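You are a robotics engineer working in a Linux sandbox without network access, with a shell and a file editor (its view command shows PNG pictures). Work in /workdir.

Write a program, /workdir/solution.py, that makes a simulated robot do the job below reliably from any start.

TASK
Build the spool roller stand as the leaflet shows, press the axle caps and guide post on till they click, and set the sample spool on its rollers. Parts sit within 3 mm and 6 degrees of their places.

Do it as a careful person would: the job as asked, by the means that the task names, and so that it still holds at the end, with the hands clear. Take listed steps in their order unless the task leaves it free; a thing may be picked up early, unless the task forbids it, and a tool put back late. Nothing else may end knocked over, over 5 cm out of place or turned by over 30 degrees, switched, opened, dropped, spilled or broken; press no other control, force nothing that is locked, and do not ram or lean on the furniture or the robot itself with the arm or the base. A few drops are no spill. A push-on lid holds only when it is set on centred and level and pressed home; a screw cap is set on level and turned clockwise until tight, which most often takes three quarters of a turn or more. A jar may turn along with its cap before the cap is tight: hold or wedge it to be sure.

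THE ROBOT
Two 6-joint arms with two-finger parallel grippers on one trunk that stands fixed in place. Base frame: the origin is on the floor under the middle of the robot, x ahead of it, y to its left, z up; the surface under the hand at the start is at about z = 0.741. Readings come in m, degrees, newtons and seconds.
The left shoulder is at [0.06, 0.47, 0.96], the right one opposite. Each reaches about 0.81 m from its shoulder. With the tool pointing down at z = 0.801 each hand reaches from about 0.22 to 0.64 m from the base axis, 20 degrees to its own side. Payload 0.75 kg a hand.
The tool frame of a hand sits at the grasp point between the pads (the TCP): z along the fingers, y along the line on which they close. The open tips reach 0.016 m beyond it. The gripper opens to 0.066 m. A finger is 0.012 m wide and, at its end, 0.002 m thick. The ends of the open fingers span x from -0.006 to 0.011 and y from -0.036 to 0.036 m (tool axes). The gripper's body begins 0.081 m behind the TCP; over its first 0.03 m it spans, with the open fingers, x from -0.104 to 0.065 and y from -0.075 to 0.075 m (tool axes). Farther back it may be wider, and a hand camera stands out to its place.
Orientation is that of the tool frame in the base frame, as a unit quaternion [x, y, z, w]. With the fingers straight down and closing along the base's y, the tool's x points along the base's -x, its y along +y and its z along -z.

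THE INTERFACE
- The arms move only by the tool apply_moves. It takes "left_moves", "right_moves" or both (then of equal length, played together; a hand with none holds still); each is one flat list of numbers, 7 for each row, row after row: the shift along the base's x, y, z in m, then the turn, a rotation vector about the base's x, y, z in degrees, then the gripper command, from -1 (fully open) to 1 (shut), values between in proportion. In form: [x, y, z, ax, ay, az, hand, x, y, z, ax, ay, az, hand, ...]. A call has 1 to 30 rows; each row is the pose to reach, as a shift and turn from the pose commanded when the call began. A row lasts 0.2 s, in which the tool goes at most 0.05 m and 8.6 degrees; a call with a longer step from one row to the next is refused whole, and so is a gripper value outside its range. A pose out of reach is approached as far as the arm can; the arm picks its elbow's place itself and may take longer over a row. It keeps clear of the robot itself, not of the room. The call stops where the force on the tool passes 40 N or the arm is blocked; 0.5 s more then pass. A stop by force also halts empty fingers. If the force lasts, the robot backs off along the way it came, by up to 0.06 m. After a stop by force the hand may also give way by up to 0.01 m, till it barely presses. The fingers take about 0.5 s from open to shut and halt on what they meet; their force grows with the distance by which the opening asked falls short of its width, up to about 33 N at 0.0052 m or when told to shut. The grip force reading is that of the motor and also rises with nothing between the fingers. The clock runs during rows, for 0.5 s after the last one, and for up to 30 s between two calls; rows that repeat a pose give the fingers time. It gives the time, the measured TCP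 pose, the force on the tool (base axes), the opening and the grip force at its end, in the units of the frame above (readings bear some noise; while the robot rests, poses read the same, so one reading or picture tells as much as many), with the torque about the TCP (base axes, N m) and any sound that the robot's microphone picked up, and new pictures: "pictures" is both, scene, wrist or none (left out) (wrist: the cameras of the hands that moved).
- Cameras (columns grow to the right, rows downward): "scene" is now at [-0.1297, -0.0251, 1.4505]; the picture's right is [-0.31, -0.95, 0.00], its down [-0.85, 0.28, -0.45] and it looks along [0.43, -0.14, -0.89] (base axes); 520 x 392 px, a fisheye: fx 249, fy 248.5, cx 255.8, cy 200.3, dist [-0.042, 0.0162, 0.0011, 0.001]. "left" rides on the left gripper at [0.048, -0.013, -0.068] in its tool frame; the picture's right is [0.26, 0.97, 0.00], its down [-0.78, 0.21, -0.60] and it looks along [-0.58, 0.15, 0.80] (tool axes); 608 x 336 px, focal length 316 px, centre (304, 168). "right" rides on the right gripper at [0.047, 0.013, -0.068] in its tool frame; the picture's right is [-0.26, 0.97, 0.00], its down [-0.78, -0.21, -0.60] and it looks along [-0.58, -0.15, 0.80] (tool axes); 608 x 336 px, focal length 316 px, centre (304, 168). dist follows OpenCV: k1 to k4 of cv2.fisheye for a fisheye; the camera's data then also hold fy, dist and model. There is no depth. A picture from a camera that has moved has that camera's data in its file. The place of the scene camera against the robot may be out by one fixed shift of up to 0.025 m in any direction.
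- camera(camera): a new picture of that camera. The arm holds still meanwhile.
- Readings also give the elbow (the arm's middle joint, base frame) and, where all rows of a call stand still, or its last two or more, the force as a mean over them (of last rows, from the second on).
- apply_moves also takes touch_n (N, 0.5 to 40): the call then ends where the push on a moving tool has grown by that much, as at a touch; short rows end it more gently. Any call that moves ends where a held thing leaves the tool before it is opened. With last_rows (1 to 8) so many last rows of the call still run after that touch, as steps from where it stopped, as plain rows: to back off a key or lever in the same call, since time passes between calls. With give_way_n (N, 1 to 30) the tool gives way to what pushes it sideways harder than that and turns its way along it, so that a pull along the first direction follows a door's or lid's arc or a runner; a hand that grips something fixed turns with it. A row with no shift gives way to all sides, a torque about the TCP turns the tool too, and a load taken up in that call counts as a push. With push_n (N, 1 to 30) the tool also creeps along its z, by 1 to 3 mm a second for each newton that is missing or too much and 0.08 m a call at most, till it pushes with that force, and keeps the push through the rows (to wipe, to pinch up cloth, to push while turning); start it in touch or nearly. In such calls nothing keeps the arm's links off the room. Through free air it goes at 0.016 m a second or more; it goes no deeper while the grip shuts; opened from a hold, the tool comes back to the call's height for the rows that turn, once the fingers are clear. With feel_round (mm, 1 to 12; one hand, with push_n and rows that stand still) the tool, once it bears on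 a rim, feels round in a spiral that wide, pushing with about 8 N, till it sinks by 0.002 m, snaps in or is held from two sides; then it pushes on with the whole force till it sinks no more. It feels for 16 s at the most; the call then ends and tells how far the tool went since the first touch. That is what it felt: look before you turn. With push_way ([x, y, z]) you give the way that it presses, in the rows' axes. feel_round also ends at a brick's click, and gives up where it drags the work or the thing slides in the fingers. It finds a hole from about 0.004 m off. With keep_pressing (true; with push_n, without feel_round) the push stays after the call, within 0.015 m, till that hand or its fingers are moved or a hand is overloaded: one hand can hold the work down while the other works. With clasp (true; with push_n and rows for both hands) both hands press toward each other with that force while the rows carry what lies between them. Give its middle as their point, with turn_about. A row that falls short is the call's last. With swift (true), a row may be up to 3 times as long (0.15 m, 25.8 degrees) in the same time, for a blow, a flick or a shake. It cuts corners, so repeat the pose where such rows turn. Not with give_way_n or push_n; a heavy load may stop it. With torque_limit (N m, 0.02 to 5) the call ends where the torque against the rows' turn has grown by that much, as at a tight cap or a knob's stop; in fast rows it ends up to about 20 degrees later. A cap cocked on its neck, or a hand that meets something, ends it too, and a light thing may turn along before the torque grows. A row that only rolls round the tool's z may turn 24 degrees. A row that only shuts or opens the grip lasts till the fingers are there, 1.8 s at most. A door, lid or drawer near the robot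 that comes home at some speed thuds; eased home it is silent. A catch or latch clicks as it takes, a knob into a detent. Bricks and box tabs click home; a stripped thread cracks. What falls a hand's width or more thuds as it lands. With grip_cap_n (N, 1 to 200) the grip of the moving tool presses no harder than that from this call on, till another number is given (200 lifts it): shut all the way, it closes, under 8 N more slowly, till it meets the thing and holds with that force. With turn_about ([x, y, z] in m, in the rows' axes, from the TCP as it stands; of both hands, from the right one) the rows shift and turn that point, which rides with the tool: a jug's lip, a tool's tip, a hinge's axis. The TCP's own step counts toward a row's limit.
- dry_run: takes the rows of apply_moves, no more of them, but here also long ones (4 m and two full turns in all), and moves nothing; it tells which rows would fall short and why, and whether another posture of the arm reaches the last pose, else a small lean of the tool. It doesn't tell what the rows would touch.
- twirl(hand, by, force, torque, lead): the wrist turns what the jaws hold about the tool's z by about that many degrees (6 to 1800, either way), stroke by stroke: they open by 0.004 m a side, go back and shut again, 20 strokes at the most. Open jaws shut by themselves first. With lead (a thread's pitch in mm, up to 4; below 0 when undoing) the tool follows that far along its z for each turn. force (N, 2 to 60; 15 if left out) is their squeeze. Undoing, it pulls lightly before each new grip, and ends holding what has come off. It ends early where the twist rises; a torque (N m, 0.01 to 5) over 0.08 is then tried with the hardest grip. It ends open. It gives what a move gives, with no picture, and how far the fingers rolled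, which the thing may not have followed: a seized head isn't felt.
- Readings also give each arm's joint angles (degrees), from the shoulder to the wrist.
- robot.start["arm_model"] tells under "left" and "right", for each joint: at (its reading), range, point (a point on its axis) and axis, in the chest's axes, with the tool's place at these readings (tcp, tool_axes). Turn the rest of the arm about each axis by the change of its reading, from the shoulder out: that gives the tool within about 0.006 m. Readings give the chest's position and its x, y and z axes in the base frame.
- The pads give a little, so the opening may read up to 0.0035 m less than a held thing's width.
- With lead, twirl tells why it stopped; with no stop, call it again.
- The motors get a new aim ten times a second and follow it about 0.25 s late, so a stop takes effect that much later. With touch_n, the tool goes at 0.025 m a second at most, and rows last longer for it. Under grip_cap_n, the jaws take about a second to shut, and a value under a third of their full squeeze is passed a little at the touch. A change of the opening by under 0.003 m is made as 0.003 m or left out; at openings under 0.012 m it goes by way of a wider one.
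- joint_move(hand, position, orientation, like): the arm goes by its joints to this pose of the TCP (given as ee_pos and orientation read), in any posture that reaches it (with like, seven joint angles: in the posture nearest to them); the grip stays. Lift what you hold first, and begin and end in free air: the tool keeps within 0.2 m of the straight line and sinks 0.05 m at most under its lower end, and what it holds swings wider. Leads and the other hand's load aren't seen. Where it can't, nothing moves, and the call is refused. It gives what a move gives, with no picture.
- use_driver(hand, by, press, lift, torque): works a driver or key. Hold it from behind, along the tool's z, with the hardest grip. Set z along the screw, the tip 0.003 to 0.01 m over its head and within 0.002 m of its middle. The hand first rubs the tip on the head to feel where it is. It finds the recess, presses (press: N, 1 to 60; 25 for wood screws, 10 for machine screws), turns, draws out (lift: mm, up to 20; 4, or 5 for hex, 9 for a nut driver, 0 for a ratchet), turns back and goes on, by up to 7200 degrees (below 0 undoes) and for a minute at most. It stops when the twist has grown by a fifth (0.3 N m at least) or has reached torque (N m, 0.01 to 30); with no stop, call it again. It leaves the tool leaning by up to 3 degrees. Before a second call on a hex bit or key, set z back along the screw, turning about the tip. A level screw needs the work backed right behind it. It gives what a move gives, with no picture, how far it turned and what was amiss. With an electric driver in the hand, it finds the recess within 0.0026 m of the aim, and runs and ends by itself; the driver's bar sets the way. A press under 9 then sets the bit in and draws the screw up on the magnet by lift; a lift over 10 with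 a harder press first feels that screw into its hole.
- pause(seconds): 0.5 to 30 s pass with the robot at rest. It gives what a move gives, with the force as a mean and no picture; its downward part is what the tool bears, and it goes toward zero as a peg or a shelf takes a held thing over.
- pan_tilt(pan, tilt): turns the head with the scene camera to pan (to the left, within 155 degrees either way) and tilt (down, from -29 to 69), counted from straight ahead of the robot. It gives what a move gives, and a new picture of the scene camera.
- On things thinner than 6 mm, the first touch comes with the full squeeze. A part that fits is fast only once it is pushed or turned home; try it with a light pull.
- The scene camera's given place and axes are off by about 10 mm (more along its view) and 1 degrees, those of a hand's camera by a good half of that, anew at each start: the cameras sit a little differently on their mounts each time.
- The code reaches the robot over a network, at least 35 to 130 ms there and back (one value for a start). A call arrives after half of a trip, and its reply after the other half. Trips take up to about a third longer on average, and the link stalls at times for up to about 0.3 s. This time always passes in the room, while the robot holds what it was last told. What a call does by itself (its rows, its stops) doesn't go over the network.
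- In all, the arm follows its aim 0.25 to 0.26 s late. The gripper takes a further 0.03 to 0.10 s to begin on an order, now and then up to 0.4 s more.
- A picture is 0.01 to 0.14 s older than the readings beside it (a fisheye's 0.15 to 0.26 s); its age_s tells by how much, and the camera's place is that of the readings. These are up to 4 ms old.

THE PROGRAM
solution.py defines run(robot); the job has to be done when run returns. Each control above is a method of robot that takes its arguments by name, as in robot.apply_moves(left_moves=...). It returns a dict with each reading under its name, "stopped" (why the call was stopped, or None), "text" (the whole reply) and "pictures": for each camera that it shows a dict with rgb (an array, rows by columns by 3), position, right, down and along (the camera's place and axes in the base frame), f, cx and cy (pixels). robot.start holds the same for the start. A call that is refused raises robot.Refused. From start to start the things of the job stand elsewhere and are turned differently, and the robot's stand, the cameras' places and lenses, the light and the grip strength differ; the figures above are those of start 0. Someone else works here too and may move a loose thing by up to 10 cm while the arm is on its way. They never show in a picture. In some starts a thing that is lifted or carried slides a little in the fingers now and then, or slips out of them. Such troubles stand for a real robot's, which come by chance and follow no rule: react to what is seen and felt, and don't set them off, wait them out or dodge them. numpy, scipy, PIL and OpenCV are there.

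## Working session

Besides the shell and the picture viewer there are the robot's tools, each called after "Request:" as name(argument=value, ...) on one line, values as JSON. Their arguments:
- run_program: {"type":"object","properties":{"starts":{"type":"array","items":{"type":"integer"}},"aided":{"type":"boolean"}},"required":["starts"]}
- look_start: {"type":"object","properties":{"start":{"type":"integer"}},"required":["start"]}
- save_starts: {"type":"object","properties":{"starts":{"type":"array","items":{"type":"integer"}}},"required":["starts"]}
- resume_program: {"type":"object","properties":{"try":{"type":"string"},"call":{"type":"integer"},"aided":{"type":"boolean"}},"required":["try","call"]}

Start 0 reads:
time: 0.0
left_ee_pos: [0.363, 0.2082, 1.0519]
left_orientation: [0.001, 1.0, 0.008, -0.009]
left_contact_force: [-0.5, -0.1, 0.5]
left_wrist_torque: [-0.01, -0.03, -0.01]
left_grip_width: 0.0661
left_grip_force: 0.1
left_joint angles: [40.9, 8.9, 0.0, 80.3, 0.0, 92.2, 40.7]
left_elbow: [0.14, 0.401, 1.2469]
right_ee_pos: [0.3262, -0.1346, 1.0261]
right_orientation: [-0.003, 1.0, -0.009, -0.007]
right_contact_force: [0.1, 0.0, -0.1]
right_wrist_torque: [0.0, -0.01, 0.0]
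right_grip_width: 0.0661
right_grip_force: 0.1
right_joint angles: [51.5, 14.6, 0.0, 77.3, 0.1, 89.5, 51.2]
right_elbow: [0.1429, -0.366, 1.2349]
chest position: [0.0001, -0.0, 0.9599]
chest axes: [[1.0, 0.0, 0.0], [0.0, 1.0, 0.0], [0.0, 0.0, 1.0]]
head pan, tilt: [-18.0, 63.0]
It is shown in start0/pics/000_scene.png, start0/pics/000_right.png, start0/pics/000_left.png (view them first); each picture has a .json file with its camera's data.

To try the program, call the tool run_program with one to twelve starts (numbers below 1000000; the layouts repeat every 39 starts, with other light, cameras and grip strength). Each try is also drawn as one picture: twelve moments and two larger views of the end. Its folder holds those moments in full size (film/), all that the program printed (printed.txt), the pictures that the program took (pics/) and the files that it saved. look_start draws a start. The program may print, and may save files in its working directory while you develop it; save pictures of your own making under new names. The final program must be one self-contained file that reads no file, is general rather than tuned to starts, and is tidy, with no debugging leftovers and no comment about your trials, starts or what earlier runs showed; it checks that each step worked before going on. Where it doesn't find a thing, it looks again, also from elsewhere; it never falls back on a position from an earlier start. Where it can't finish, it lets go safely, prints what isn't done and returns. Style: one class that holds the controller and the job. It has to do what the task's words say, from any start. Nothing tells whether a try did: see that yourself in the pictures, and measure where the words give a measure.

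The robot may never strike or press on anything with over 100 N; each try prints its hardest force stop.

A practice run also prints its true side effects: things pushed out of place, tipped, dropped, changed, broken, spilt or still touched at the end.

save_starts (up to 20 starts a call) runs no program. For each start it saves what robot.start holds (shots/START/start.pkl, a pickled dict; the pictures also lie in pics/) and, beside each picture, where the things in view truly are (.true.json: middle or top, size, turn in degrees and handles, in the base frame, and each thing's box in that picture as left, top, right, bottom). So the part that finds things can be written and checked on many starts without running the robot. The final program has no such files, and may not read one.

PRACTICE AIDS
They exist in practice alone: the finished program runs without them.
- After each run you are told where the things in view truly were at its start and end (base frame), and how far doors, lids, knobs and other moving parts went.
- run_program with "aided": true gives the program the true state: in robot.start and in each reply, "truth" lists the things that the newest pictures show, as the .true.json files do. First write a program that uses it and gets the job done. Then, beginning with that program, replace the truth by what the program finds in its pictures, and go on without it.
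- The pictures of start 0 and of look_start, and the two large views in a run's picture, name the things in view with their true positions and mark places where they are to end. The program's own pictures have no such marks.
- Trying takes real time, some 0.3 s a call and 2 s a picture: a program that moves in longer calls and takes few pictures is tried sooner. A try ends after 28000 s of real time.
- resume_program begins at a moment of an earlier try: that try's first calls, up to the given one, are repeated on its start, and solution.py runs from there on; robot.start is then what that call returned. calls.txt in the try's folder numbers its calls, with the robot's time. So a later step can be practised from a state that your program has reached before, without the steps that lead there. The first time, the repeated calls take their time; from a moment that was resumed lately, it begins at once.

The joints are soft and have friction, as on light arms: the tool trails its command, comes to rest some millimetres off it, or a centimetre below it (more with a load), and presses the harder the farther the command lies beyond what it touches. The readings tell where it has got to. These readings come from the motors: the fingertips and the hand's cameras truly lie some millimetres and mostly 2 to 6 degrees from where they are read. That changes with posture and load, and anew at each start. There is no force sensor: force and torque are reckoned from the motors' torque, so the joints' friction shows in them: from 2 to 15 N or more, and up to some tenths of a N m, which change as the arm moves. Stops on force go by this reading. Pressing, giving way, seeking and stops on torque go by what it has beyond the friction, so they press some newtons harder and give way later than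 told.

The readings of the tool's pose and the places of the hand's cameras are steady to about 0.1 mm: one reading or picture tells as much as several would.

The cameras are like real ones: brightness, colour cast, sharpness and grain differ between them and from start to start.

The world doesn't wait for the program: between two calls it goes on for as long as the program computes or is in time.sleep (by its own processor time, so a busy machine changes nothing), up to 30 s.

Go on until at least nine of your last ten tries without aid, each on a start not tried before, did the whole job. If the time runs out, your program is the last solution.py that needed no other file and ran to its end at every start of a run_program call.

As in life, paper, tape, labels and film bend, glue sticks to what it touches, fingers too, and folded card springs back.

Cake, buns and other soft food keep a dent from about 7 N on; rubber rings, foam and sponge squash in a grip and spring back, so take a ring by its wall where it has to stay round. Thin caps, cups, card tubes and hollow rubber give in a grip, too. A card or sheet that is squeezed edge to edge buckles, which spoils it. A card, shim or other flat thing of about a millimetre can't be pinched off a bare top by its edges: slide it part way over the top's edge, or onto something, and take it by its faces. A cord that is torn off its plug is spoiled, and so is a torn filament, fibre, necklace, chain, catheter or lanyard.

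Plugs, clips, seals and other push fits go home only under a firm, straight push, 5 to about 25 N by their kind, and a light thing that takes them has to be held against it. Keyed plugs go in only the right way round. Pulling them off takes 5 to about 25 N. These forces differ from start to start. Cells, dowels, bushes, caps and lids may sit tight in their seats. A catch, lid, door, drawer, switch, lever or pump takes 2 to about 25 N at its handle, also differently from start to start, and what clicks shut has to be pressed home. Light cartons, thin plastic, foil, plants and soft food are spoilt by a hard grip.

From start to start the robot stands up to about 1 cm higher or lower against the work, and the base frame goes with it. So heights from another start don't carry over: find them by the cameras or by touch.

```bash
cd /workdir && ls -laR . | head -50 && cat start0/pics/*.json
```

```text
.:
total 16
drwxr-xr-x  4 agent agent 4096 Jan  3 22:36 .
drwxr-xr-x 22 root  root  4096 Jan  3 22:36 ..
drwxr-xr-x  2 agent agent 4096 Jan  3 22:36 pics
drwxr-xr-x  3 agent agent 4096 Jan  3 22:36 start0

./pics:
total 8
drwxr-xr-x 2 agent agent 4096 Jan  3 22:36 .
drwxr-xr-x 4 agent agent 4096 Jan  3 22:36 ..

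./start0:
total 12
drwxr-xr-x 3 agent agent 4096 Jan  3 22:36 .
drwxr-xr-x 4 agent agent 4096 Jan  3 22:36 ..
drwxr-xr-x 2 agent agent 4096 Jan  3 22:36 pics

./start0/pics:
total 912
drwxr-xr-x 2 agent agent   4096 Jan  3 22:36 .
drwxr-xr-x 3 agent agent   4096 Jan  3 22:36 ..
-rw-r--r-- 1 agent agent    195 Jan  1  1970 000_left.json
-rw-r--r-- 1 agent agent 252539 Jan  1  1970 000_left.png
-rw-r--r-- 1 agent agent    199 Jan  1  1970 000_right.json
-rw-r--r-- 1 agent agent 333806 Jan  1  1970 000_right.png
-rw-r--r-- 1 agent agent    274 Jan  1  1970 000_scene.json
-rw-r--r-- 1 agent agent 319596 Jan  1  1970 000_scene.png
{"position": [0.3158, 0.1946, 1.1206], "right": [-0.2524, 0.9674, 0.02], "down": [0.787, 0.1932, 0.5858], "along": [0.5629, 0.1636, -0.8102], "f": 315.5, "cx": 304.0, "cy": 168.0, "age_s": 0.025}{"position": [0.2799, -0.1209, 1.0932], "right": [0.2516, 0.9676, -0.0192], "down": [0.785, -0.1925, 0.5887], "along": [0.566, -0.1632, -0.8081], "f": 315.5, "cx": 304.0, "cy": 168.0, "age_s": 0.013}{"position": [-0.1297, -0.0251, 1.4505], "right": [-0.3092, -0.951, 0.0], "down": [-0.8474, 0.2755, -0.4538], "along": [0.4316, -0.1403, -0.8911], "f": 249.0, "cx": 255.8, "cy": 200.3, "fy": 248.5, "dist": [-0.042, 0.0162, 0.0011, 0.001], "model": "fisheye", "age_s": 0.164}
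```

View /workdir/start0/pics/000_scene.png

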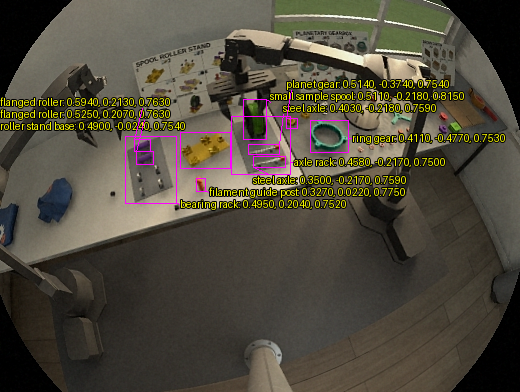

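View /workdir/start0/pics/000_right.png

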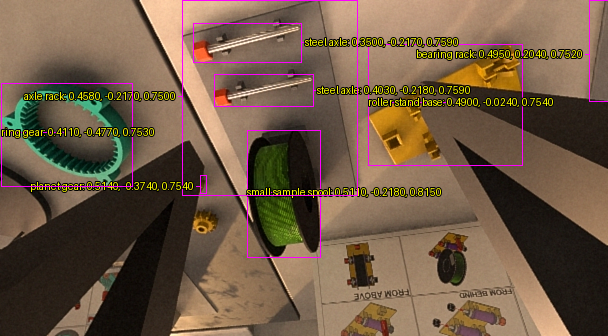

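View /workdir/start0/pics/000_left.png

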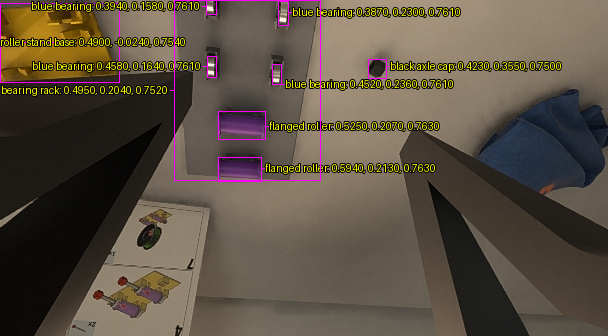

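Request:
save_starts(starts=[0,1,2,3,4,5,6,7,8,9,10,11,12,13,14,15,16,17,18,19])

```text
shots/0: start.pkl, pics/000_scene.true.json, pics/000_right.true.json, pics/000_left.true.json
shots/1: start.pkl, pics/000_scene.true.json, pics/000_right.true.json, pics/000_left.true.json
shots/2: start.pkl, pics/000_scene.true.json, pics/000_right.true.json, pics/000_left.true.json
shots/3: start.pkl, pics/000_scene.true.json, pics/000_right.true.json, pics/000_left.true.json
shots/4: start.pkl, pics/000_scene.true.json, pics/000_right.true.json, pics/000_left.true.json
shots/5: start.pkl, pics/000_scene.true.json, pics/000_right.true.json, pics/000_left.true.json
shots/6: start.pkl, pics/000_scene.true.json, pics/000_right.true.json, pics/000_left.true.json
shots/7: start.pkl, pics/000_scene.true.json, pics/000_right.true.json, pics/000_left.true.json
shots/8: start.pkl, pics/000_scene.true.json, pics/000_right.true.json, pics/000_left.true.json
shots/9: start.pkl, pics/000_scene.true.json, pics/000_right.true.json, pics/000_left.true.json
shots/10: start.pkl, pics/000_scene.true.json, pics/000_right.true.json, pics/000_left.true.json
shots/11: start.pkl, pics/000_scene.true.json, pics/000_right.true.json, pics/000_left.true.json
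shots/12: start.pkl, pics/000_scene.true.json, pics/000_right.true.json, pics/000_left.true.json
shots/13: start.pkl, pics/000_scene.true.json, pics/000_right.true.json, pics/000_left.true.json
shots/14: start.pkl, pics/000_scene.true.json, pics/000_right.true.json, pics/000_left.true.json
shots/15: start.pkl, pics/000_scene.true.json, pics/000_right.true.json, pics/000_left.true.json
shots/16: start.pkl, pics/000_scene.true.json, pics/000_right.true.json, pics/000_left.true.json
shots/17: start.pkl, pics/000_scene.true.json, pics/000_right.true.json, pics/000_left.true.json
shots/18: start.pkl, pics/000_scene.true.json, pics/000_right.true.json, pics/000_left.true.json
shots/19: start.pkl, pics/000_scene.true.json, pics/000_right.true.json, pics/000_left.true.json
```

```bash
cd /workdir && ls -R shots | head -40; for f in shots/0/*.true.json shots/0/pics/*.true.json; do echo $f; cat $f; echo; done; nproc; free -g; python3 -c "import cv2, scipy, numpy; print(cv2.__version__, scipy.__version__, numpy.__version__)"; pip list 2>/dev/null
```

```text
shots:
0
1
10
11
12
13
14
15
16
17
18
19
2
3
4
5
6
7
8
9

shots/0:
pics
start.pkl

shots/0/pics:
000_left.json
000_left.png
000_left.true.json
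000_right.json
000_right.png
000_right.true.json
000_scene.json
000_scene.png
000_scene.true.json

shots/1:
pics
start.pkl
shots/0/*.true.json

shots/0/pics/000_left.true.json
{"time_s": 0.0, "things": [{"name": "roller stand base", "centre": [0.49, -0.024, 0.754], "size": [0.086, 0.16, 0.025], "yaw": 17.0, "tilt": 0, "foot_top_z": [0.741, 0.766], "box": [0, 3, 119, 82]}, {"name": "blue bearing", "centre": [0.387, 0.23, 0.761], "size": [0.022, 0.022, 0.007], "yaw": -175.0, "tilt": 90, "foot_top_z": [0.75, 0.772], "box": [278, 1, 288, 25]}, {"name": "blue bearing", "centre": [0.394, 0.158, 0.761], "size": [0.022, 0.022, 0.007], "yaw": -175.0, "tilt": 90, "foot_top_z": [0.75, 0.772], "box": [206, 0, 216, 14]}, {"name": "blue bearing", "centre": [0.452, 0.236, 0.761], "size": [0.022, 0.022, 0.007], "yaw": -175.0, "tilt": 90, "foot_top_z": [0.75, 0.772], "box": [272, 64, 281, 84]}, {"name": "blue bearing", "centre": [0.458, 0.164, 0.761], "size": [0.022, 0.022, 0.007], "yaw": -175.0, "tilt": 90, "foot_top_z": [0.75, 0.772], "box": [207, 56, 216, 77]}, {"name": "flanged roller", "centre": [0.525, 0.207, 0.763], "size": [0.03, 0.03, 0.056], "yaw": -175.0, "tilt": 90, "foot_top_z": [0.748, 0.778], "box": [218, 111, 265, 139]}, {"name": "flanged roller", "centre": [0.594, 0.213, 0.763], "size": [0.03, 0.03, 0.056], "yaw": -175.0, "tilt": 90, "foot_top_z": [0.748, 0.778], "box": [218, 157, 261, 181]}, {"name": "steel axle", "centre": [0.35, -0.217, 0.759], "size": [0.017, 0.02, 0.112], "yaw": -3.0, "tilt": 90, "foot_top_z": [0.75, 0.768]}, {"name": "steel axle", "centre": [0.403, -0.218, 0.759], "size": [0.017, 0.02, 0.112], "yaw": -3.0, "tilt": 90, "foot_top_z": [0.75, 0.768]}, {"name": "small sample spool", "centre": [0.511, -0.218, 0.815], "size": [0.14, 0.14, 0.045], "yaw": -2.0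, "tilt": 90, "foot_top_z": [0.743, 0.887]}, {"name": "black axle cap", "centre": [0.423, 0.355, 0.75], "size": [0.017, 0.02, 0.014], "yaw": 75.0, "tilt": 90, "foot_top_z": [0.741, 0.758], "box": [368, 59, 386, 78]}, {"name": "filament guide post", "centre": [0.327, 0.022, 0.775], "size": [0.02, 0.012, 0.067], "yaw": -114.0, "tilt": 0, "foot_top_z": [0.741, 0.808]}, {"name": "axle rack", "centre": [0.458, -0.217, 0.75], "size": [0.15, 0.25, 0.019], "yaw": -92.0, "tilt": 0, "foot_top_z": [0.741, 0.76]}, {"name": "bearing rack", "centre": [0.495, 0.204, 0.752], "size": [0.15, 0.26, 0.021], "yaw": -85.0, "tilt": 0, "foot_top_z": [0.741, 0.762], "box": [174, 0, 320, 180]}, {"name": "planet gear", "centre": [0.514, -0.374, 0.754], "size": [0.041, 0.041, 0.025], "yaw": -84.0, "tilt": 0, "foot_top_z": [0.741, 0.766]}, {"name": "ring gear", "centre": [0.411, -0.477, 0.753], "size": [0.141, 0.143, 0.024], "yaw": -91.0, "tilt": 0, "foot_top_z": [0.741, 0.765]}]}
shots/0/pics/000_right.true.json
{"time_s": 0.0, "things": [{"name": "roller stand base", "centre": [0.49, -0.024, 0.754], "size": [0.086, 0.16, 0.025], "yaw": 17.0, "tilt": 0, "foot_top_z": [0.741, 0.766], "box": [368, 44, 522, 165]}, {"name": "blue bearing", "centre": [0.387, 0.23, 0.761], "size": [0.022, 0.022, 0.007], "yaw": -175.0, "tilt": 90, "foot_top_z": [0.75, 0.772]}, {"name": "blue bearing", "centre": [0.394, 0.158, 0.761], "size": [0.022, 0.022, 0.007], "yaw": -175.0, "tilt": 90, "foot_top_z": [0.75, 0.772]}, {"name": "blue bearing", "centre": [0.452, 0.236, 0.761], "size": [0.022, 0.022, 0.007], "yaw": -175.0, "tilt": 90, "foot_top_z": [0.75, 0.772]}, {"name": "blue bearing", "centre": [0.458, 0.164, 0.761], "size": [0.022, 0.022, 0.007], "yaw": -175.0, "tilt": 90, "foot_top_z": [0.75, 0.772]}, {"name": "flanged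 roller", "centre": [0.525, 0.207, 0.763], "size": [0.03, 0.03, 0.056], "yaw": -175.0, "tilt": 90, "foot_top_z": [0.748, 0.778]}, {"name": "flanged roller", "centre": [0.594, 0.213, 0.763], "size": [0.03, 0.03, 0.056], "yaw": -175.0, "tilt": 90, "foot_top_z": [0.748, 0.778]}, {"name": "steel axle", "centre": [0.35, -0.217, 0.759], "size": [0.017, 0.02, 0.112], "yaw": -3.0, "tilt": 90, "foot_top_z": [0.75, 0.768], "box": [193, 23, 301, 62]}, {"name": "steel axle", "centre": [0.403, -0.218, 0.759], "size": [0.017, 0.02, 0.112], "yaw": -3.0, "tilt": 90, "foot_top_z": [0.75, 0.768], "box": [214, 74, 313, 106]}, {"name": "small sample spool", "centre": [0.511, -0.218, 0.815], "size": [0.14, 0.14, 0.045], "yaw": -2.0, "tilt": 90, "foot_top_z": [0.743, 0.887], "box": [247, 130, 320, 257]}, {"name": "black axle cap", "centre": [0.423, 0.355, 0.75], "size": [0.017, 0.02, 0.014], "yaw": 75.0, "tilt": 90, "foot_top_z": [0.741, 0.758]}, {"name": "filament guide post", "centre": [0.327, 0.022, 0.775], "size": [0.02, 0.012, 0.067], "yaw": -114.0, "tilt": 0, "foot_top_z": [0.741, 0.808]}, {"name": "axle rack", "centre": [0.458, -0.217, 0.75], "size": [0.15, 0.25, 0.019], "yaw": -92.0, "tilt": 0, "foot_top_z": [0.741, 0.76], "box": [182, 0, 357, 195]}, {"name": "bearing rack", "centre": [0.495, 0.204, 0.752], "size": [0.15, 0.26, 0.021], "yaw": -85.0, "tilt": 0, "foot_top_z": [0.741, 0.762], "box": [589, 0, 608, 101]}, {"name": "planet gear", "centre": [0.514, -0.374, 0.754], "size": [0.041, 0.041, 0.025], "yaw": -84.0, "tilt": 0, "foot_top_z": [0.741, 0.766], "box": [200, 175, 206, 193]}, {"name": "ring gear", "centre": [0.411, -0.477, 0.753], "size": [0.141, 0.143, 0.024], "yaw": -91.0, "tilt": 0, "foot_top_z": [0.741, 0.765], "box": [1, 83, 132, 186]}]}
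shots/0/pics/000_scene.true.json
{"time_s": 0.0, "things": [{"name": "roller stand base", "centre": [0.49, -0.024, 0.754], "size": [0.086, 0.16, 0.025], "yaw": 17.0, "tilt": 0, "foot_top_z": [0.741, 0.766], "box": [180, 132, 230, 168]}, {"name": "blue bearing", "centre": [0.387, 0.23, 0.761], "size": [0.022, 0.022, 0.007], "yaw": -175.0, "tilt": 90, "foot_top_z": [0.75, 0.772]}, {"name": "blue bearing", "centre": [0.394, 0.158, 0.761], "size": [0.022, 0.022, 0.007], "yaw": -175.0, "tilt": 90, "foot_top_z": [0.75, 0.772]}, {"name": "blue bearing", "centre": [0.452, 0.236, 0.761], "size": [0.022, 0.022, 0.007], "yaw": -175.0, "tilt": 90, "foot_top_z": [0.75, 0.772]}, {"name": "blue bearing", "centre": [0.458, 0.164, 0.761], "size": [0.022, 0.022, 0.007], "yaw": -175.0, "tilt": 90, "foot_top_z": [0.75, 0.772]}, {"name": "flanged roller", "centre": [0.525, 0.207, 0.763], "size": [0.03, 0.03, 0.056], "yaw": -175.0, "tilt": 90, "foot_top_z": [0.748, 0.778], "box": [136, 151, 153, 164]}, {"name": "flanged roller", "centre": [0.594, 0.213, 0.763], "size": [0.03, 0.03, 0.056], "yaw": -175.0, "tilt": 90, "foot_top_z": [0.748, 0.778], "box": [134, 139, 150, 151]}, {"name": "steel axle", "centre": [0.35, -0.217, 0.759], "size": [0.017, 0.02, 0.112], "yaw": -3.0, "tilt": 90, "foot_top_z": [0.75, 0.768], "box": [253, 156, 285, 167]}, {"name": "steel axle", "centre": [0.403, -0.218, 0.759], "size": [0.017, 0.02, 0.112], "yaw": -3.0, "tilt": 90, "foot_top_z": [0.75, 0.768], "box": [248, 144, 279, 154]}, {"name": "small sample spool", "centre": [0.511, -0.218, 0.815], "size": [0.14, 0.14, 0.045], "yaw": -2.0, "tilt": 90, "foot_top_z": [0.743, 0.887], "box": [243, 99, 266, 139]}, {"name": "black axle cap", "centre": [0.423, 0.355, 0.75], "size": [0.017, 0.02, 0.014], "yaw": 75.0, "tilt":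 90, "foot_top_z": [0.741, 0.758]}, {"name": "filament guide post", "centre": [0.327, 0.022, 0.775], "size": [0.02, 0.012, 0.067], "yaw": -114.0, "tilt": 0, "foot_top_z": [0.741, 0.808], "box": [196, 178, 205, 191]}, {"name": "axle rack", "centre": [0.458, -0.217, 0.75], "size": [0.15, 0.25, 0.019], "yaw": -92.0, "tilt": 0, "foot_top_z": [0.741, 0.76], "box": [231, 116, 290, 174]}, {"name": "bearing rack", "centre": [0.495, 0.204, 0.752], "size": [0.15, 0.26, 0.021], "yaw": -85.0, "tilt": 0, "foot_top_z": [0.741, 0.762], "box": [125, 136, 176, 203]}, {"name": "planet gear", "centre": [0.514, -0.374, 0.754], "size": [0.041, 0.041, 0.025], "yaw": -84.0, "tilt": 0, "foot_top_z": [0.741, 0.766], "box": [286, 118, 297, 128]}, {"name": "ring gear", "centre": [0.411, -0.477, 0.753], "size": [0.141, 0.143, 0.024], "yaw": -91.0, "tilt": 0, "foot_top_z": [0.741, 0.765], "box": [310, 120, 348, 152]}]}
2
               total        used        free      shared  buff/cache   available
Mem:               3           0           3           0           0           3
Swap:              0           0           0
4.12.0 1.16.1 2.3.5cat: 'shots/0/*.true.json': No such file or directory
```

Request:
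save_starts(starts=[20,21,22,23,24,25,26,27,28,29,30,31,32,33,34,35,36,37,38,39])

```text
shots/20: start.pkl, pics/000_scene.true.json, pics/000_right.true.json, pics/000_left.true.json
shots/21: start.pkl, pics/000_scene.true.json, pics/000_right.true.json, pics/000_left.true.json
shots/22: start.pkl, pics/000_scene.true.json, pics/000_right.true.json, pics/000_left.true.json
shots/23: start.pkl, pics/000_scene.true.json, pics/000_right.true.json, pics/000_left.true.json
shots/24: start.pkl, pics/000_scene.true.json, pics/000_right.true.json, pics/000_left.true.json
shots/25: start.pkl, pics/000_scene.true.json, pics/000_right.true.json, pics/000_left.true.json
shots/26: start.pkl, pics/000_scene.true.json, pics/000_right.true.json, pics/000_left.true.json
shots/27: start.pkl, pics/000_scene.true.json, pics/000_right.true.json, pics/000_left.true.json
shots/28: start.pkl, pics/000_scene.true.json, pics/000_right.true.json, pics/000_left.true.json
shots/29: start.pkl, pics/000_scene.true.json, pics/000_right.true.json, pics/000_left.true.json
shots/30: start.pkl, pics/000_scene.true.json, pics/000_right.true.json, pics/000_left.true.json
shots/31: start.pkl, pics/000_scene.true.json, pics/000_right.true.json, pics/000_left.true.json
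shots/32: start.pkl, pics/000_scene.true.json, pics/000_right.true.json, pics/000_left.true.json
shots/33: start.pkl, pics/000_scene.true.json, pics/000_right.true.json, pics/000_left.true.json
shots/34: start.pkl, pics/000_scene.true.json, pics/000_right.true.json, pics/000_left.true.json
shots/35: start.pkl, pics/000_scene.true.json, pics/000_right.true.json, pics/000_left.true.json
shots/36: start.pkl, pics/000_scene.true.json, pics/000_right.true.json, pics/000_left.true.json
shots/37: start.pkl, pics/000_scene.true.json, pics/000_right.true.json, pics/000_left.true.json
shots/38: start.pkl, pics/000_scene.true.json, pics/000_right.true.json, pics/000_left.true.json
shots/39: start.pkl, pics/000_scene.true.json, pics/000_right.true.json, pics/000_left.true.json
```

```bash
cd /workdir && mkdir -p tools v && cat > tools/lay.py <<'E'
import json,glob,sys
def things(s):
    seen={}
    for f in glob.glob(f'/workdir/shots/{s}/pics/*.true.json'):
        for t in json.load(open(f))['things']:
            seen[(t['name'],tuple(t['centre']))]=t
    return sorted(seen.values(),key=lambda t:t['name'])
if __name__=='__main__':
    for s in map(int,sys.argv[1:]):
        print('---',s)
        for t in things(s):
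            print(t['name'],t['centre'],t['size'],t['yaw'],t['tilt'],t['foot_top_z'],{k:v for k,v in t.items() if k not in('name','centre','size','yaw','tilt','foot_top_z','box')} or '')
E
python3 tools/lay.py 1 2 3
python3 -c "
import pickle
d=pickle.load(open('shots/0/start.pkl','rb'))
for k,v in d.items():
    if k=='pictures':
        for c,p in v.items(): print(c,{a:(b.shape if a=='rgb' else b) for a,b in p.items()})
    else: print(k,v)
"
python3 -c "
import cv2,numpy as np
ims=[cv2.imread(f'shots/{s}/pics/000_scene.png') for s in range(12)]
cv2.imwrite('v/a.png',np.vstack([np.hstack(ims[i:i+4]) for i in (0,4,8)]))
"
```

```text
--- 1
axle rack [0.485, -0.204, 0.758] [0.15, 0.25, 0.019] -99.0 0 [0.749, 0.767] 
bearing rack [0.525, 0.258, 0.759] [0.15, 0.26, 0.021] -116.0 0 [0.749, 0.77] 
black axle cap [0.344, 0.327, 0.757] [0.017, 0.02, 0.014] 60.0 90 [0.749, 0.766] 
black axle cap [0.345, 0.242, 0.757] [0.017, 0.02, 0.014] 88.0 90 [0.749, 0.766] 
blue bearing [0.446, 0.337, 0.769] [0.022, 0.022, 0.007] 154.0 90 [0.758, 0.78] 
blue bearing [0.415, 0.272, 0.769] [0.022, 0.022, 0.007] 154.0 90 [0.758, 0.78] 
blue bearing [0.505, 0.308, 0.769] [0.022, 0.022, 0.007] 154.0 90 [0.758, 0.78] 
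blue bearing [0.473, 0.244, 0.769] [0.022, 0.022, 0.007] 154.0 90 [0.758, 0.78] 
filament guide post [0.288, -0.079, 0.782] [0.02, 0.012, 0.067] -101.0 0 [0.749, 0.816] 
flanged roller [0.552, 0.245, 0.771] [0.03, 0.03, 0.056] 154.0 90 [0.756, 0.786] 
flanged roller [0.614, 0.214, 0.771] [0.03, 0.03, 0.056] 154.0 90 [0.756, 0.786] 
roller stand base [0.412, 0.032, 0.761] [0.086, 0.16, 0.025] -45.0 0 [0.749, 0.774] 
small sample spool [0.537, -0.212, 0.823] [0.14, 0.14, 0.045] -9.0 90 [0.751, 0.894] 
steel axle [0.378, -0.191, 0.767] [0.017, 0.02, 0.112] -10.0 90 [0.758, 0.775] 
steel axle [0.43, -0.199, 0.767] [0.017, 0.02, 0.112] -10.0 90 [0.758, 0.775] 
--- 2
axle rack [0.5, -0.224, 0.758] [0.15, 0.25, 0.019] -79.0 0 [0.749, 0.768] 
bearing rack [0.488, 0.203, 0.759] [0.15, 0.26, 0.021] -112.0 0 [0.749, 0.77] 
blue bearing [0.404, 0.276, 0.769] [0.022, 0.022, 0.007] 158.0 90 [0.758, 0.78] 
blue bearing [0.377, 0.209, 0.769] [0.022, 0.022, 0.007] 158.0 90 [0.758, 0.78] 
blue bearing [0.465, 0.252, 0.769] [0.022, 0.022, 0.007] 158.0 90 [0.758, 0.78] 
blue bearing [0.438, 0.185, 0.769] [0.022, 0.022, 0.007] 158.0 90 [0.758, 0.78] 
filament guide post [0.311, -0.147, 0.782] [0.02, 0.012, 0.067] -55.0 0 [0.749, 0.816] 
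flanged roller [0.516, 0.192, 0.771] [0.03, 0.03, 0.056] 158.0 90 [0.756, 0.786] 
flanged roller [0.581, 0.166, 0.771] [0.03, 0.03, 0.056] 158.0 90 [0.756, 0.786] 
roller stand base [0.331, -0.004, 0.761] [0.086, 0.16, 0.025] -2.0 0 [0.749, 0.774] 
small sample spool [0.552, -0.214, 0.823] [0.14, 0.14, 0.045] 11.0 90 [0.751, 0.895] 
steel axle [0.394, -0.247, 0.767] [0.017, 0.02, 0.112] 9.0 90 [0.758, 0.776] 
steel axle [0.446, -0.237, 0.767] [0.017, 0.02, 0.112] 9.0 90 [0.758, 0.776] 
--- 3
axle rack [0.529, -0.254, 0.755] [0.15, 0.25, 0.019] -102.0 0 [0.746, 0.764] 
bearing rack [0.518, 0.2, 0.756] [0.15, 0.26, 0.021] -84.0 0 [0.746, 0.767] 
black axle cap [0.393, 0.078, 0.754] [0.017, 0.02, 0.014] 119.0 90 [0.746, 0.763] 
blue bearing [0.41, 0.224, 0.766] [0.022, 0.022, 0.007] -174.0 90 [0.755, 0.777] 
blue bearing [0.418, 0.153, 0.766] [0.022, 0.022, 0.007] -174.0 90 [0.755, 0.777] 
blue bearing [0.475, 0.232, 0.766] [0.022, 0.022, 0.007] -174.0 90 [0.755, 0.777] 
blue bearing [0.483, 0.16, 0.766] [0.022, 0.022, 0.007] -174.0 90 [0.755, 0.777] 
filament guide post [0.309, -0.135, 0.779] [0.02, 0.012, 0.067] -121.0 0 [0.746, 0.813] 
flanged roller [0.548, 0.204, 0.768] [0.03, 0.03, 0.056] -174.0 90 [0.753, 0.783] 
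flanged roller [0.618, 0.211, 0.768] [0.03, 0.03, 0.056] -174.0 90 [0.753, 0.783] 
roller stand base [0.458, -0.034, 0.758] [0.086, 0.16, 0.025] 111.0 0 [0.746, 0.771] 
small sample spool [0.581, -0.266, 0.82] [0.14, 0.14, 0.045] -12.0 90 [0.748, 0.891] 
steel axle [0.423, -0.235, 0.764] [0.017, 0.02, 0.112] -14.0 90 [0.755, 0.772] 
steel axle [0.474, -0.246, 0.764] [0.017, 0.02, 0.112] -14.0 90 [0.755, 0.772] 
stopped None
text time: 0.0
left_ee_pos: [0.363, 0.2082, 1.0519]
left_orientation: [0.001, 1.0, 0.008, -0.009]
left_contact_force: [-0.5, -0.1, 0.5]
left_wrist_torque: [-0.01, -0.03, -0.01]
left_grip_width: 0.0661
left_grip_force: 0.1
left_joint angles: [40.9, 8.9, 0.0, 80.3, 0.0, 92.2, 40.7]
left_elbow: [0.14, 0.401, 1.2469]
right_ee_pos: [0.3262, -0.1346, 1.0261]
right_orientation: [-0.003, 1.0, -0.009, -0.007]
right_contact_force: [0.1, 0.0, -0.1]
right_wrist_torque: [0.0, -0.01, 0.0]
right_grip_width: 0.0661
right_grip_force: 0.1
right_joint angles: [51.5, 14.6, 0.0, 77.3, 0.1, 89.5, 51.2]
right_elbow: [0.1429, -0.366, 1.2349]
chest position: [0.0001, -0.0, 0.9599]
chest axes: [[1.0, 0.0, 0.0], [0.0, 1.0, 0.0], [0.0, 0.0, 1.0]]
head pan, tilt: [-18.0, 63.0]
time 0.0
left_ee_pos [0.363, 0.2082, 1.0519]
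left_orientation [0.001, 1.0, 0.008, -0.009]
left_contact_force [-0.5, -0.1, 0.5]
left_wrist_torque [-0.01, -0.03, -0.01]
left_grip_width 0.0661
left_grip_force 0.1
left_joint angles [40.9, 8.9, 0.0, 80.3, 0.0, 92.2, 40.7]
left_elbow [0.14, 0.401, 1.2469]
right_ee_pos [0.3262, -0.1346, 1.0261]
right_orientation [-0.003, 1.0, -0.009, -0.007]
right_contact_force [0.1, 0.0, -0.1]
right_wrist_torque [0.0, -0.01, 0.0]
right_grip_width 0.0661
right_grip_force 0.1
right_joint angles [51.5, 14.6, 0.0, 77.3, 0.1, 89.5, 51.2]
right_elbow [0.1429, -0.366, 1.2349]
chest position [0.0001, -0.0, 0.9599]
chest axes [[1.0, 0.0, 0.0], [0.0, 1.0, 0.0], [0.0, 0.0, 1.0]]
head pan, tilt [-18.0, 63.0]
scene {'position': array([-0.1297, -0.0251,  1.4505]), 'right': array([-0.3092, -0.951 ,  0.    ]), 'down': array([-0.8474,  0.2755, -0.4538]), 'along': array([ 0.4316, -0.1403, -0.8911]), 'f': 249.0, 'cx': 255.8, 'cy': 200.3, 'fy': 248.5, 'dist': array([-0.042 ,  0.0162,  0.0011,  0.001 ]), 'model': 'fisheye', 'age_s': 0.164, 'rgb': (392, 520, 3)}
right {'position': array([ 0.2799, -0.1209,  1.0932]), 'right': array([ 0.2516,  0.9676, -0.0192]), 'down': array([ 0.785 , -0.1925,  0.5887]), 'along': array([ 0.566 , -0.1632, -0.8081]), 'f': 315.5, 'cx': 304.0, 'cy': 168.0, 'age_s': 0.013, 'rgb': (336, 608, 3)}
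left {'position': array([0.3158, 0.1946, 1.1206]), 'right': array([-0.2524,  0.9674,  0.02  ]), 'down': array([0.787 , 0.1932, 0.5858]), 'along': array([ 0.5629,  0.1636, -0.8102]), 'f': 315.5, 'cx': 304.0, 'cy': 168.0, 'age_s': 0.025, 'rgb': (336, 608, 3)}
arm_model {'left': {'at': [40.85, 8.88, 0.0, 80.29, 0.05, 92.2, 40.67], 'range': [[-175.0, 175.0], [-104.0, 70.0], [0.0, 0.0], [2.0, 178.0], [-175.0, 175.0], [-105.0, 126.0], [-175.0, 175.0]], 'point': [[0.06, 0.47, -0.0481], [0.06, 0.47, 0.0], [0.06, 0.47, 0.0], [0.1395, 0.4012, 0.2872], [0.2908, 0.2704, 0.2901], [0.3664, 0.205, 0.2916], [0.3645, 0.2066, 0.1869]], 'axis': [[0.0, 0.0, -1.0], [0.6541, 0.7564, 0.0], [0.0, 0.0, 0.0], [0.6541, 0.7564, 0.0], [-0.7563, 0.654, -0.0146], [0.6541, 0.7564, -0.0008], [0.0186, -0.015, 0.9997]], 'slides': [False, False, False, False, False, False, False], 'tcp': [0.3628, 0.208, 0.0919], 'tool_axes': [[-0.9998, 0.0024, 0.0178], [0.0026, 0.9999, 0.0149], [-0.0178, 0.015, -0.9997]]}, 'right': {'at': [51.52, 14.55, 0.0, 77.29, 0.07, 89.45, 51.18], 'range': [[-175.0, 175.0], [-104.0, 70.0], [0.0, 0.0], [2.0, 178.0], [-175.0, 175.0], [-105.0, 126.0], [-175.0, 175.0]], 'point': [[0.06, -0.47, -0.048], [0.06, -0.47, 0.0], [0.06, -0.47, 0.0], [0.1428, -0.3659, 0.2754], [0.2672, -0.2094, 0.269], [0.3294, -0.1311, 0.2657], [0.3278, -0.1329, 0.161]], 'axis': [[0.0, 0.0, 1.0], [-0.7828, 0.6222, 0.0], [0.0, 0.0, 0.0], [-0.7828, 0.6222, 0.0], [0.6219, 0.7824, -0.0322], [-0.7828, 0.6223, 0.0012], [-0.0151, -0.017, -0.9997]], 'slides': [False, False, False, False, False, False, False], 'tcp': [0.3264, -0.1345, 0.066], 'tool_axes': [[-0.9999, -0.0051, 0.0144], [-0.0053, 0.9998, -0.0169], [-0.0143, -0.017, -0.9998]]}}
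```

View /workdir/v/a.png

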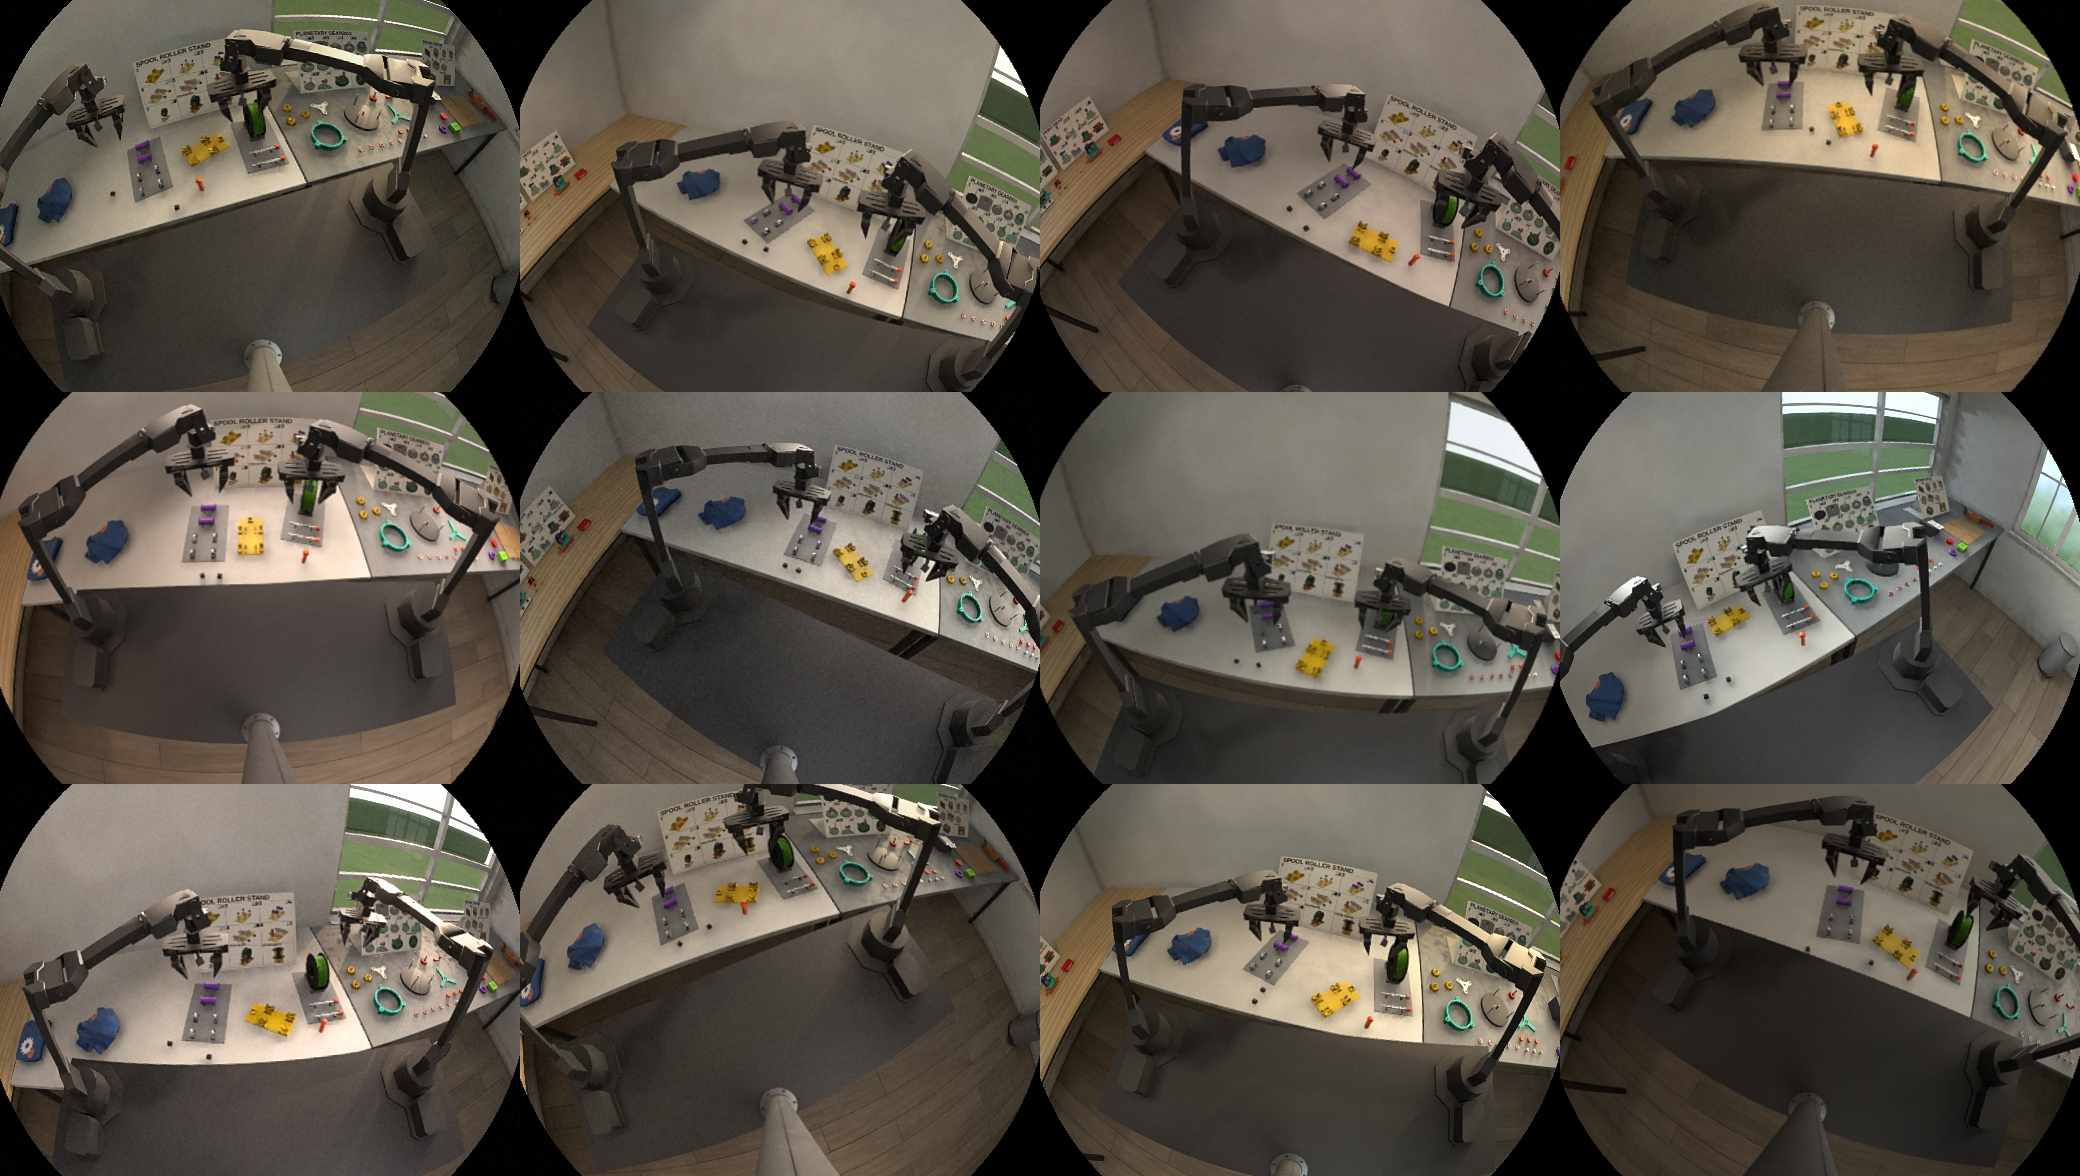

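```bash
cd /workdir && python3 - <<'E'
import sys; sys.path.insert(0,'tools')
from lay import things
for s in range(40):
    T=things(s)
    o=f'{s:2d} '
    for n,k in (('roller stand base','B'),('bearing rack','BR'),('axle rack','AR'),('filament guide post','P'),('black axle cap','C')):
        for t in T:
            if t['name']==n: o+=f"{k}({t['centre'][0]:.2f},{t['centre'][1]:+.2f},{t['yaw']:4.0f}{'' if t['tilt']==0 else '/%d'%t['tilt']}) "
    print(o, [t['foot_top_z'][0] for t in T if t['name']=='roller stand base'])
names=set()
for s in range(40):
    for t in things(s): names.add((t['name'],tuple(t['size'])))
print(names)
E
```

```text
 0 B(0.49,-0.02,  17) BR(0.49,+0.20, -85) AR(0.46,-0.22, -92) P(0.33,+0.02,-114) C(0.42,+0.35,  75/90)  [0.741]
 1 B(0.41,+0.03, -45) BR(0.53,+0.26,-116) AR(0.48,-0.20, -99) P(0.29,-0.08,-101) C(0.34,+0.33,  60/90) C(0.34,+0.24,  88/90)  [0.749]
 2 B(0.33,-0.00,  -2) BR(0.49,+0.20,-112) AR(0.50,-0.22, -79) P(0.31,-0.15, -55)  [0.749]
 3 B(0.46,-0.03, 111) BR(0.52,+0.20, -84) AR(0.53,-0.25,-102) P(0.31,-0.14,-121) C(0.39,+0.08, 119/90)  [0.746]
 4 B(0.41,+0.01,  90) BR(0.44,+0.17, -91) AR(0.50,-0.19,-103) P(0.30,-0.16,-100)  [0.738]
 5 B(0.51,+0.06, -34) BR(0.55,+0.25, -84) AR(0.62,-0.15, -92) P(0.44,-0.17, -58) C(0.37,+0.28,  91/90) C(0.37,+0.22,  69/90)  [0.732]
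 6 B(0.43,+0.02,  69) BR(0.57,+0.21, -70) AR(0.57,-0.23,-104) P(0.39,-0.13, -72) C(0.37,+0.30,  88/90) C(0.36,+0.21, 125/90)  [0.738]
 7 B(0.57,-0.02,  13) BR(0.47,+0.16, -89) AR(0.53,-0.27, -90) P(0.34,-0.24,-113)  [0.741]
 8 B(0.38,-0.08, 151) BR(0.43,+0.14, -96) AR(0.47,-0.27, -86) P(0.31,-0.25, -52) C(0.29,+0.27,  79/90)  [0.74]
 9 B(0.49,-0.16, 152) BR(0.53,+0.08, -91) AR(0.51,-0.38, -89) P(0.39,-0.16, -60) C(0.37,+0.09, 122/90) C(0.39,-0.03, 109/90)  [0.75]
10 B(0.36,-0.07,  41) BR(0.53,+0.18,-112) AR(0.45,-0.28, -91) P(0.26,-0.17, -84)  [0.734]
11 B(0.37,-0.08, -19) BR(0.44,+0.14, -77) AR(0.46,-0.29, -96) P(0.27,-0.15, -59)  [0.74]
12 B(0.44,-0.05,-107) BR(0.52,+0.21, -70) AR(0.50,-0.25, -94) P(0.28,-0.07,-107)  [0.744]
13 B(0.46,-0.06,-161) BR(0.51,+0.15, -92) AR(0.54,-0.26, -91) P(0.29,-0.16, -81)  [0.748]
14 B(0.61,+0.11,  99) BR(0.52,+0.31, -70) AR(0.56,-0.14, -75) P(0.36,+0.07, -99) C(0.43,+0.15,  84/90)  [0.745]
15 B(0.47,-0.05, 174) BR(0.48,+0.16, -95) AR(0.46,-0.25, -97) P(0.29,-0.11, -57) C(0.30,+0.10,  94/90) C(0.36,+0.02,  63/90)  [0.744]
16 B(0.42,+0.09, 145) BR(0.53,+0.30, -80) AR(0.50,-0.14, -86) P(0.32,-0.03, -75) C(0.36,+0.28, 121/90)  [0.732]
17 B(0.54,+0.14, -63) BR(0.53,+0.33, -99) AR(0.57,-0.14, -90) P(0.37,-0.08, -57) C(0.36,+0.30,  95/90) C(0.33,+0.25,  72/90)  [0.733]
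18 B(0.52,-0.11, -24) BR(0.55,+0.11, -94) AR(0.52,-0.36, -99) P(0.39,-0.22, -89) C(0.39,+0.18,  88/90) C(0.38,+0.11,  69/90)  [0.743]
19 B(0.56,+0.02,  54) BR(0.54,+0.23, -94) AR(0.51,-0.16, -94) P(0.28,-0.07,-105) C(0.34,+0.07,  75/90)  [0.75]
20 B(0.47,-0.41, -84) BR(0.61,-0.20,-119) AR(0.30,-0.51,-138) P(0.31,-0.29,-149) C(0.48,-0.06,  63/90) C(0.39,-0.17,  24/90)  [0.731]
21 B(0.40,+0.23,-166) BR(0.35,+0.44, -48) AR(0.57,+0.12, -55) P(0.36,+0.10, -40)  [0.736]
22 B(0.48,-0.09,  16) BR(0.51,+0.14, -95) AR(0.50,-0.33, -93) P(0.32,-0.27,-120)  [0.745]
23 B(0.53,-0.01,  12) BR(0.57,+0.23, -72) AR(0.54,-0.24, -92) P(0.35,-0.04, -90) C(0.39,+0.31, 100/90) C(0.34,+0.09,  52/90)  [0.747]
24 B(0.44,-0.02,  77) BR(0.50,+0.17, -99) AR(0.47,-0.26, -94) P(0.39,-0.11, -63) C(0.35,+0.29,  88/90)  [0.744]
25 B(0.52,-0.01,  83) BR(0.53,+0.15, -97) AR(0.52,-0.21, -97) P(0.28,-0.16, -86) C(0.34,+0.18,  98/90) C(0.41,+0.03,  82/90)  [0.738]
26 B(0.41,-0.07,  39) BR(0.56,+0.15, -79) AR(0.54,-0.31,-109) P(0.35,-0.26,-100) C(0.35,+0.14,  71/90) C(0.35,+0.07,  59/90)  [0.731]
27 B(0.49,+0.09, 169) BR(0.44,+0.29, -77) AR(0.55,-0.18, -84) P(0.35,-0.07,-119)  [0.737]
28 B(0.46,-0.05,  46) BR(0.52,+0.16,-103) AR(0.49,-0.27,-112) P(0.31,-0.16, -94) C(0.35,+0.20,  78/90) C(0.32,+0.14,  51/90)  [0.733]
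29 B(0.39,+0.10,  90) BR(0.53,+0.33, -97) AR(0.60,-0.12, -73) P(0.42,-0.05,-109)  [0.736]
30 B(0.51,+0.02,-151) BR(0.44,+0.22, -77) AR(0.49,-0.20, -87) P(0.31,-0.09,-126)  [0.741]
31 B(0.55,-0.08,  93) BR(0.48,+0.16, -93) AR(0.46,-0.24, -87) P(0.27,-0.22, -79)  [0.744]
32 B(0.53,-0.03, 175) BR(0.53,+0.17,-105) AR(0.47,-0.21, -92) P(0.30,-0.18,-126) C(0.36,+0.26,  95/90) C(0.33,+0.12,  49/90)  [0.74]
33 B(0.41,+0.06,  53) BR(0.55,+0.28, -94) AR(0.54,-0.18, -84) P(0.49,-0.06, -53) C(0.36,+0.19, 119/90)  [0.741]
34 B(0.56,-0.07, -38) BR(0.53,+0.18, -93) AR(0.51,-0.31, -94) P(0.38,-0.19, -61) C(0.37,+0.07, 110/90) C(0.33,+0.10,  93/90)  [0.734]
35 B(0.46,+0.03, 153) BR(0.51,+0.27, -71) AR(0.50,-0.20, -92) P(0.29,-0.09,-118) C(0.29,+0.33,  83/90) C(0.31,+0.19, 101/90)  [0.747]
36 B(0.57,+0.00,-178) BR(0.55,+0.23, -74) AR(0.49,-0.23, -90) P(0.38,-0.07, -68)  [0.749]
37 B(0.45,+0.01,-141) BR(0.46,+0.25, -93) AR(0.43,-0.20, -85) P(0.30,+0.01,-115)  [0.742]
38 B(0.47,+0.01,  49) BR(0.49,+0.27, -65) AR(0.52,-0.20, -90) P(0.31,-0.09,-111)  [0.734]
39 B(0.49,-0.02,  17) BR(0.49,+0.20, -85) AR(0.46,-0.22, -92) P(0.33,+0.02,-114) C(0.42,+0.35,  75/90)  [0.736]Traceback (most recent call last):
  File "<stdin>", line 12, in <module>
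KeyError: 'size'
```

Request:
look_start(start=4)

```text
time: 0.0
left_ee_pos: [0.3326, 0.1206, 1.0458]
left_orientation: [0.002, 1.0, 0.01, -0.007]
left_contact_force: [-0.4, 2.0, -0.8]
left_wrist_torque: [-0.02, 0.01, -0.01]
left_grip_width: 0.066
left_grip_force: 0.2
left_joint angles: [52.0, 17.8, 0.0, 68.8, 0.0, 94.8, 51.8]
left_elbow: [0.1509, 0.3529, 1.2279]
right_ee_pos: [0.3268, -0.1318, 1.015]
right_orientation: [-0.002, 1.0, -0.009, -0.008]
right_contact_force: [-0.9, -0.4, 0.2]
right_wrist_torque: [0.02, -0.03, 0.01]
right_grip_width: 0.066
right_grip_force: 0.0
right_joint angles: [51.7, 15.2, 0.0, 78.4, 0.1, 87.7, 51.4]
right_elbow: [0.144, -0.3628, 1.2342]
chest position: [0.0, 0.0001, 0.9601]
chest axes: [[1.0, 0.0, 0.0], [0.0, 1.0, 0.0], [0.0, 0.0, 1.0]]
head pan, tilt: [-1.9, 65.1]
pictures: runs/003_start4/pics/000_scene.png, runs/003_start4/pics/000_right.png, runs/003_start4/pics/000_left.png
```

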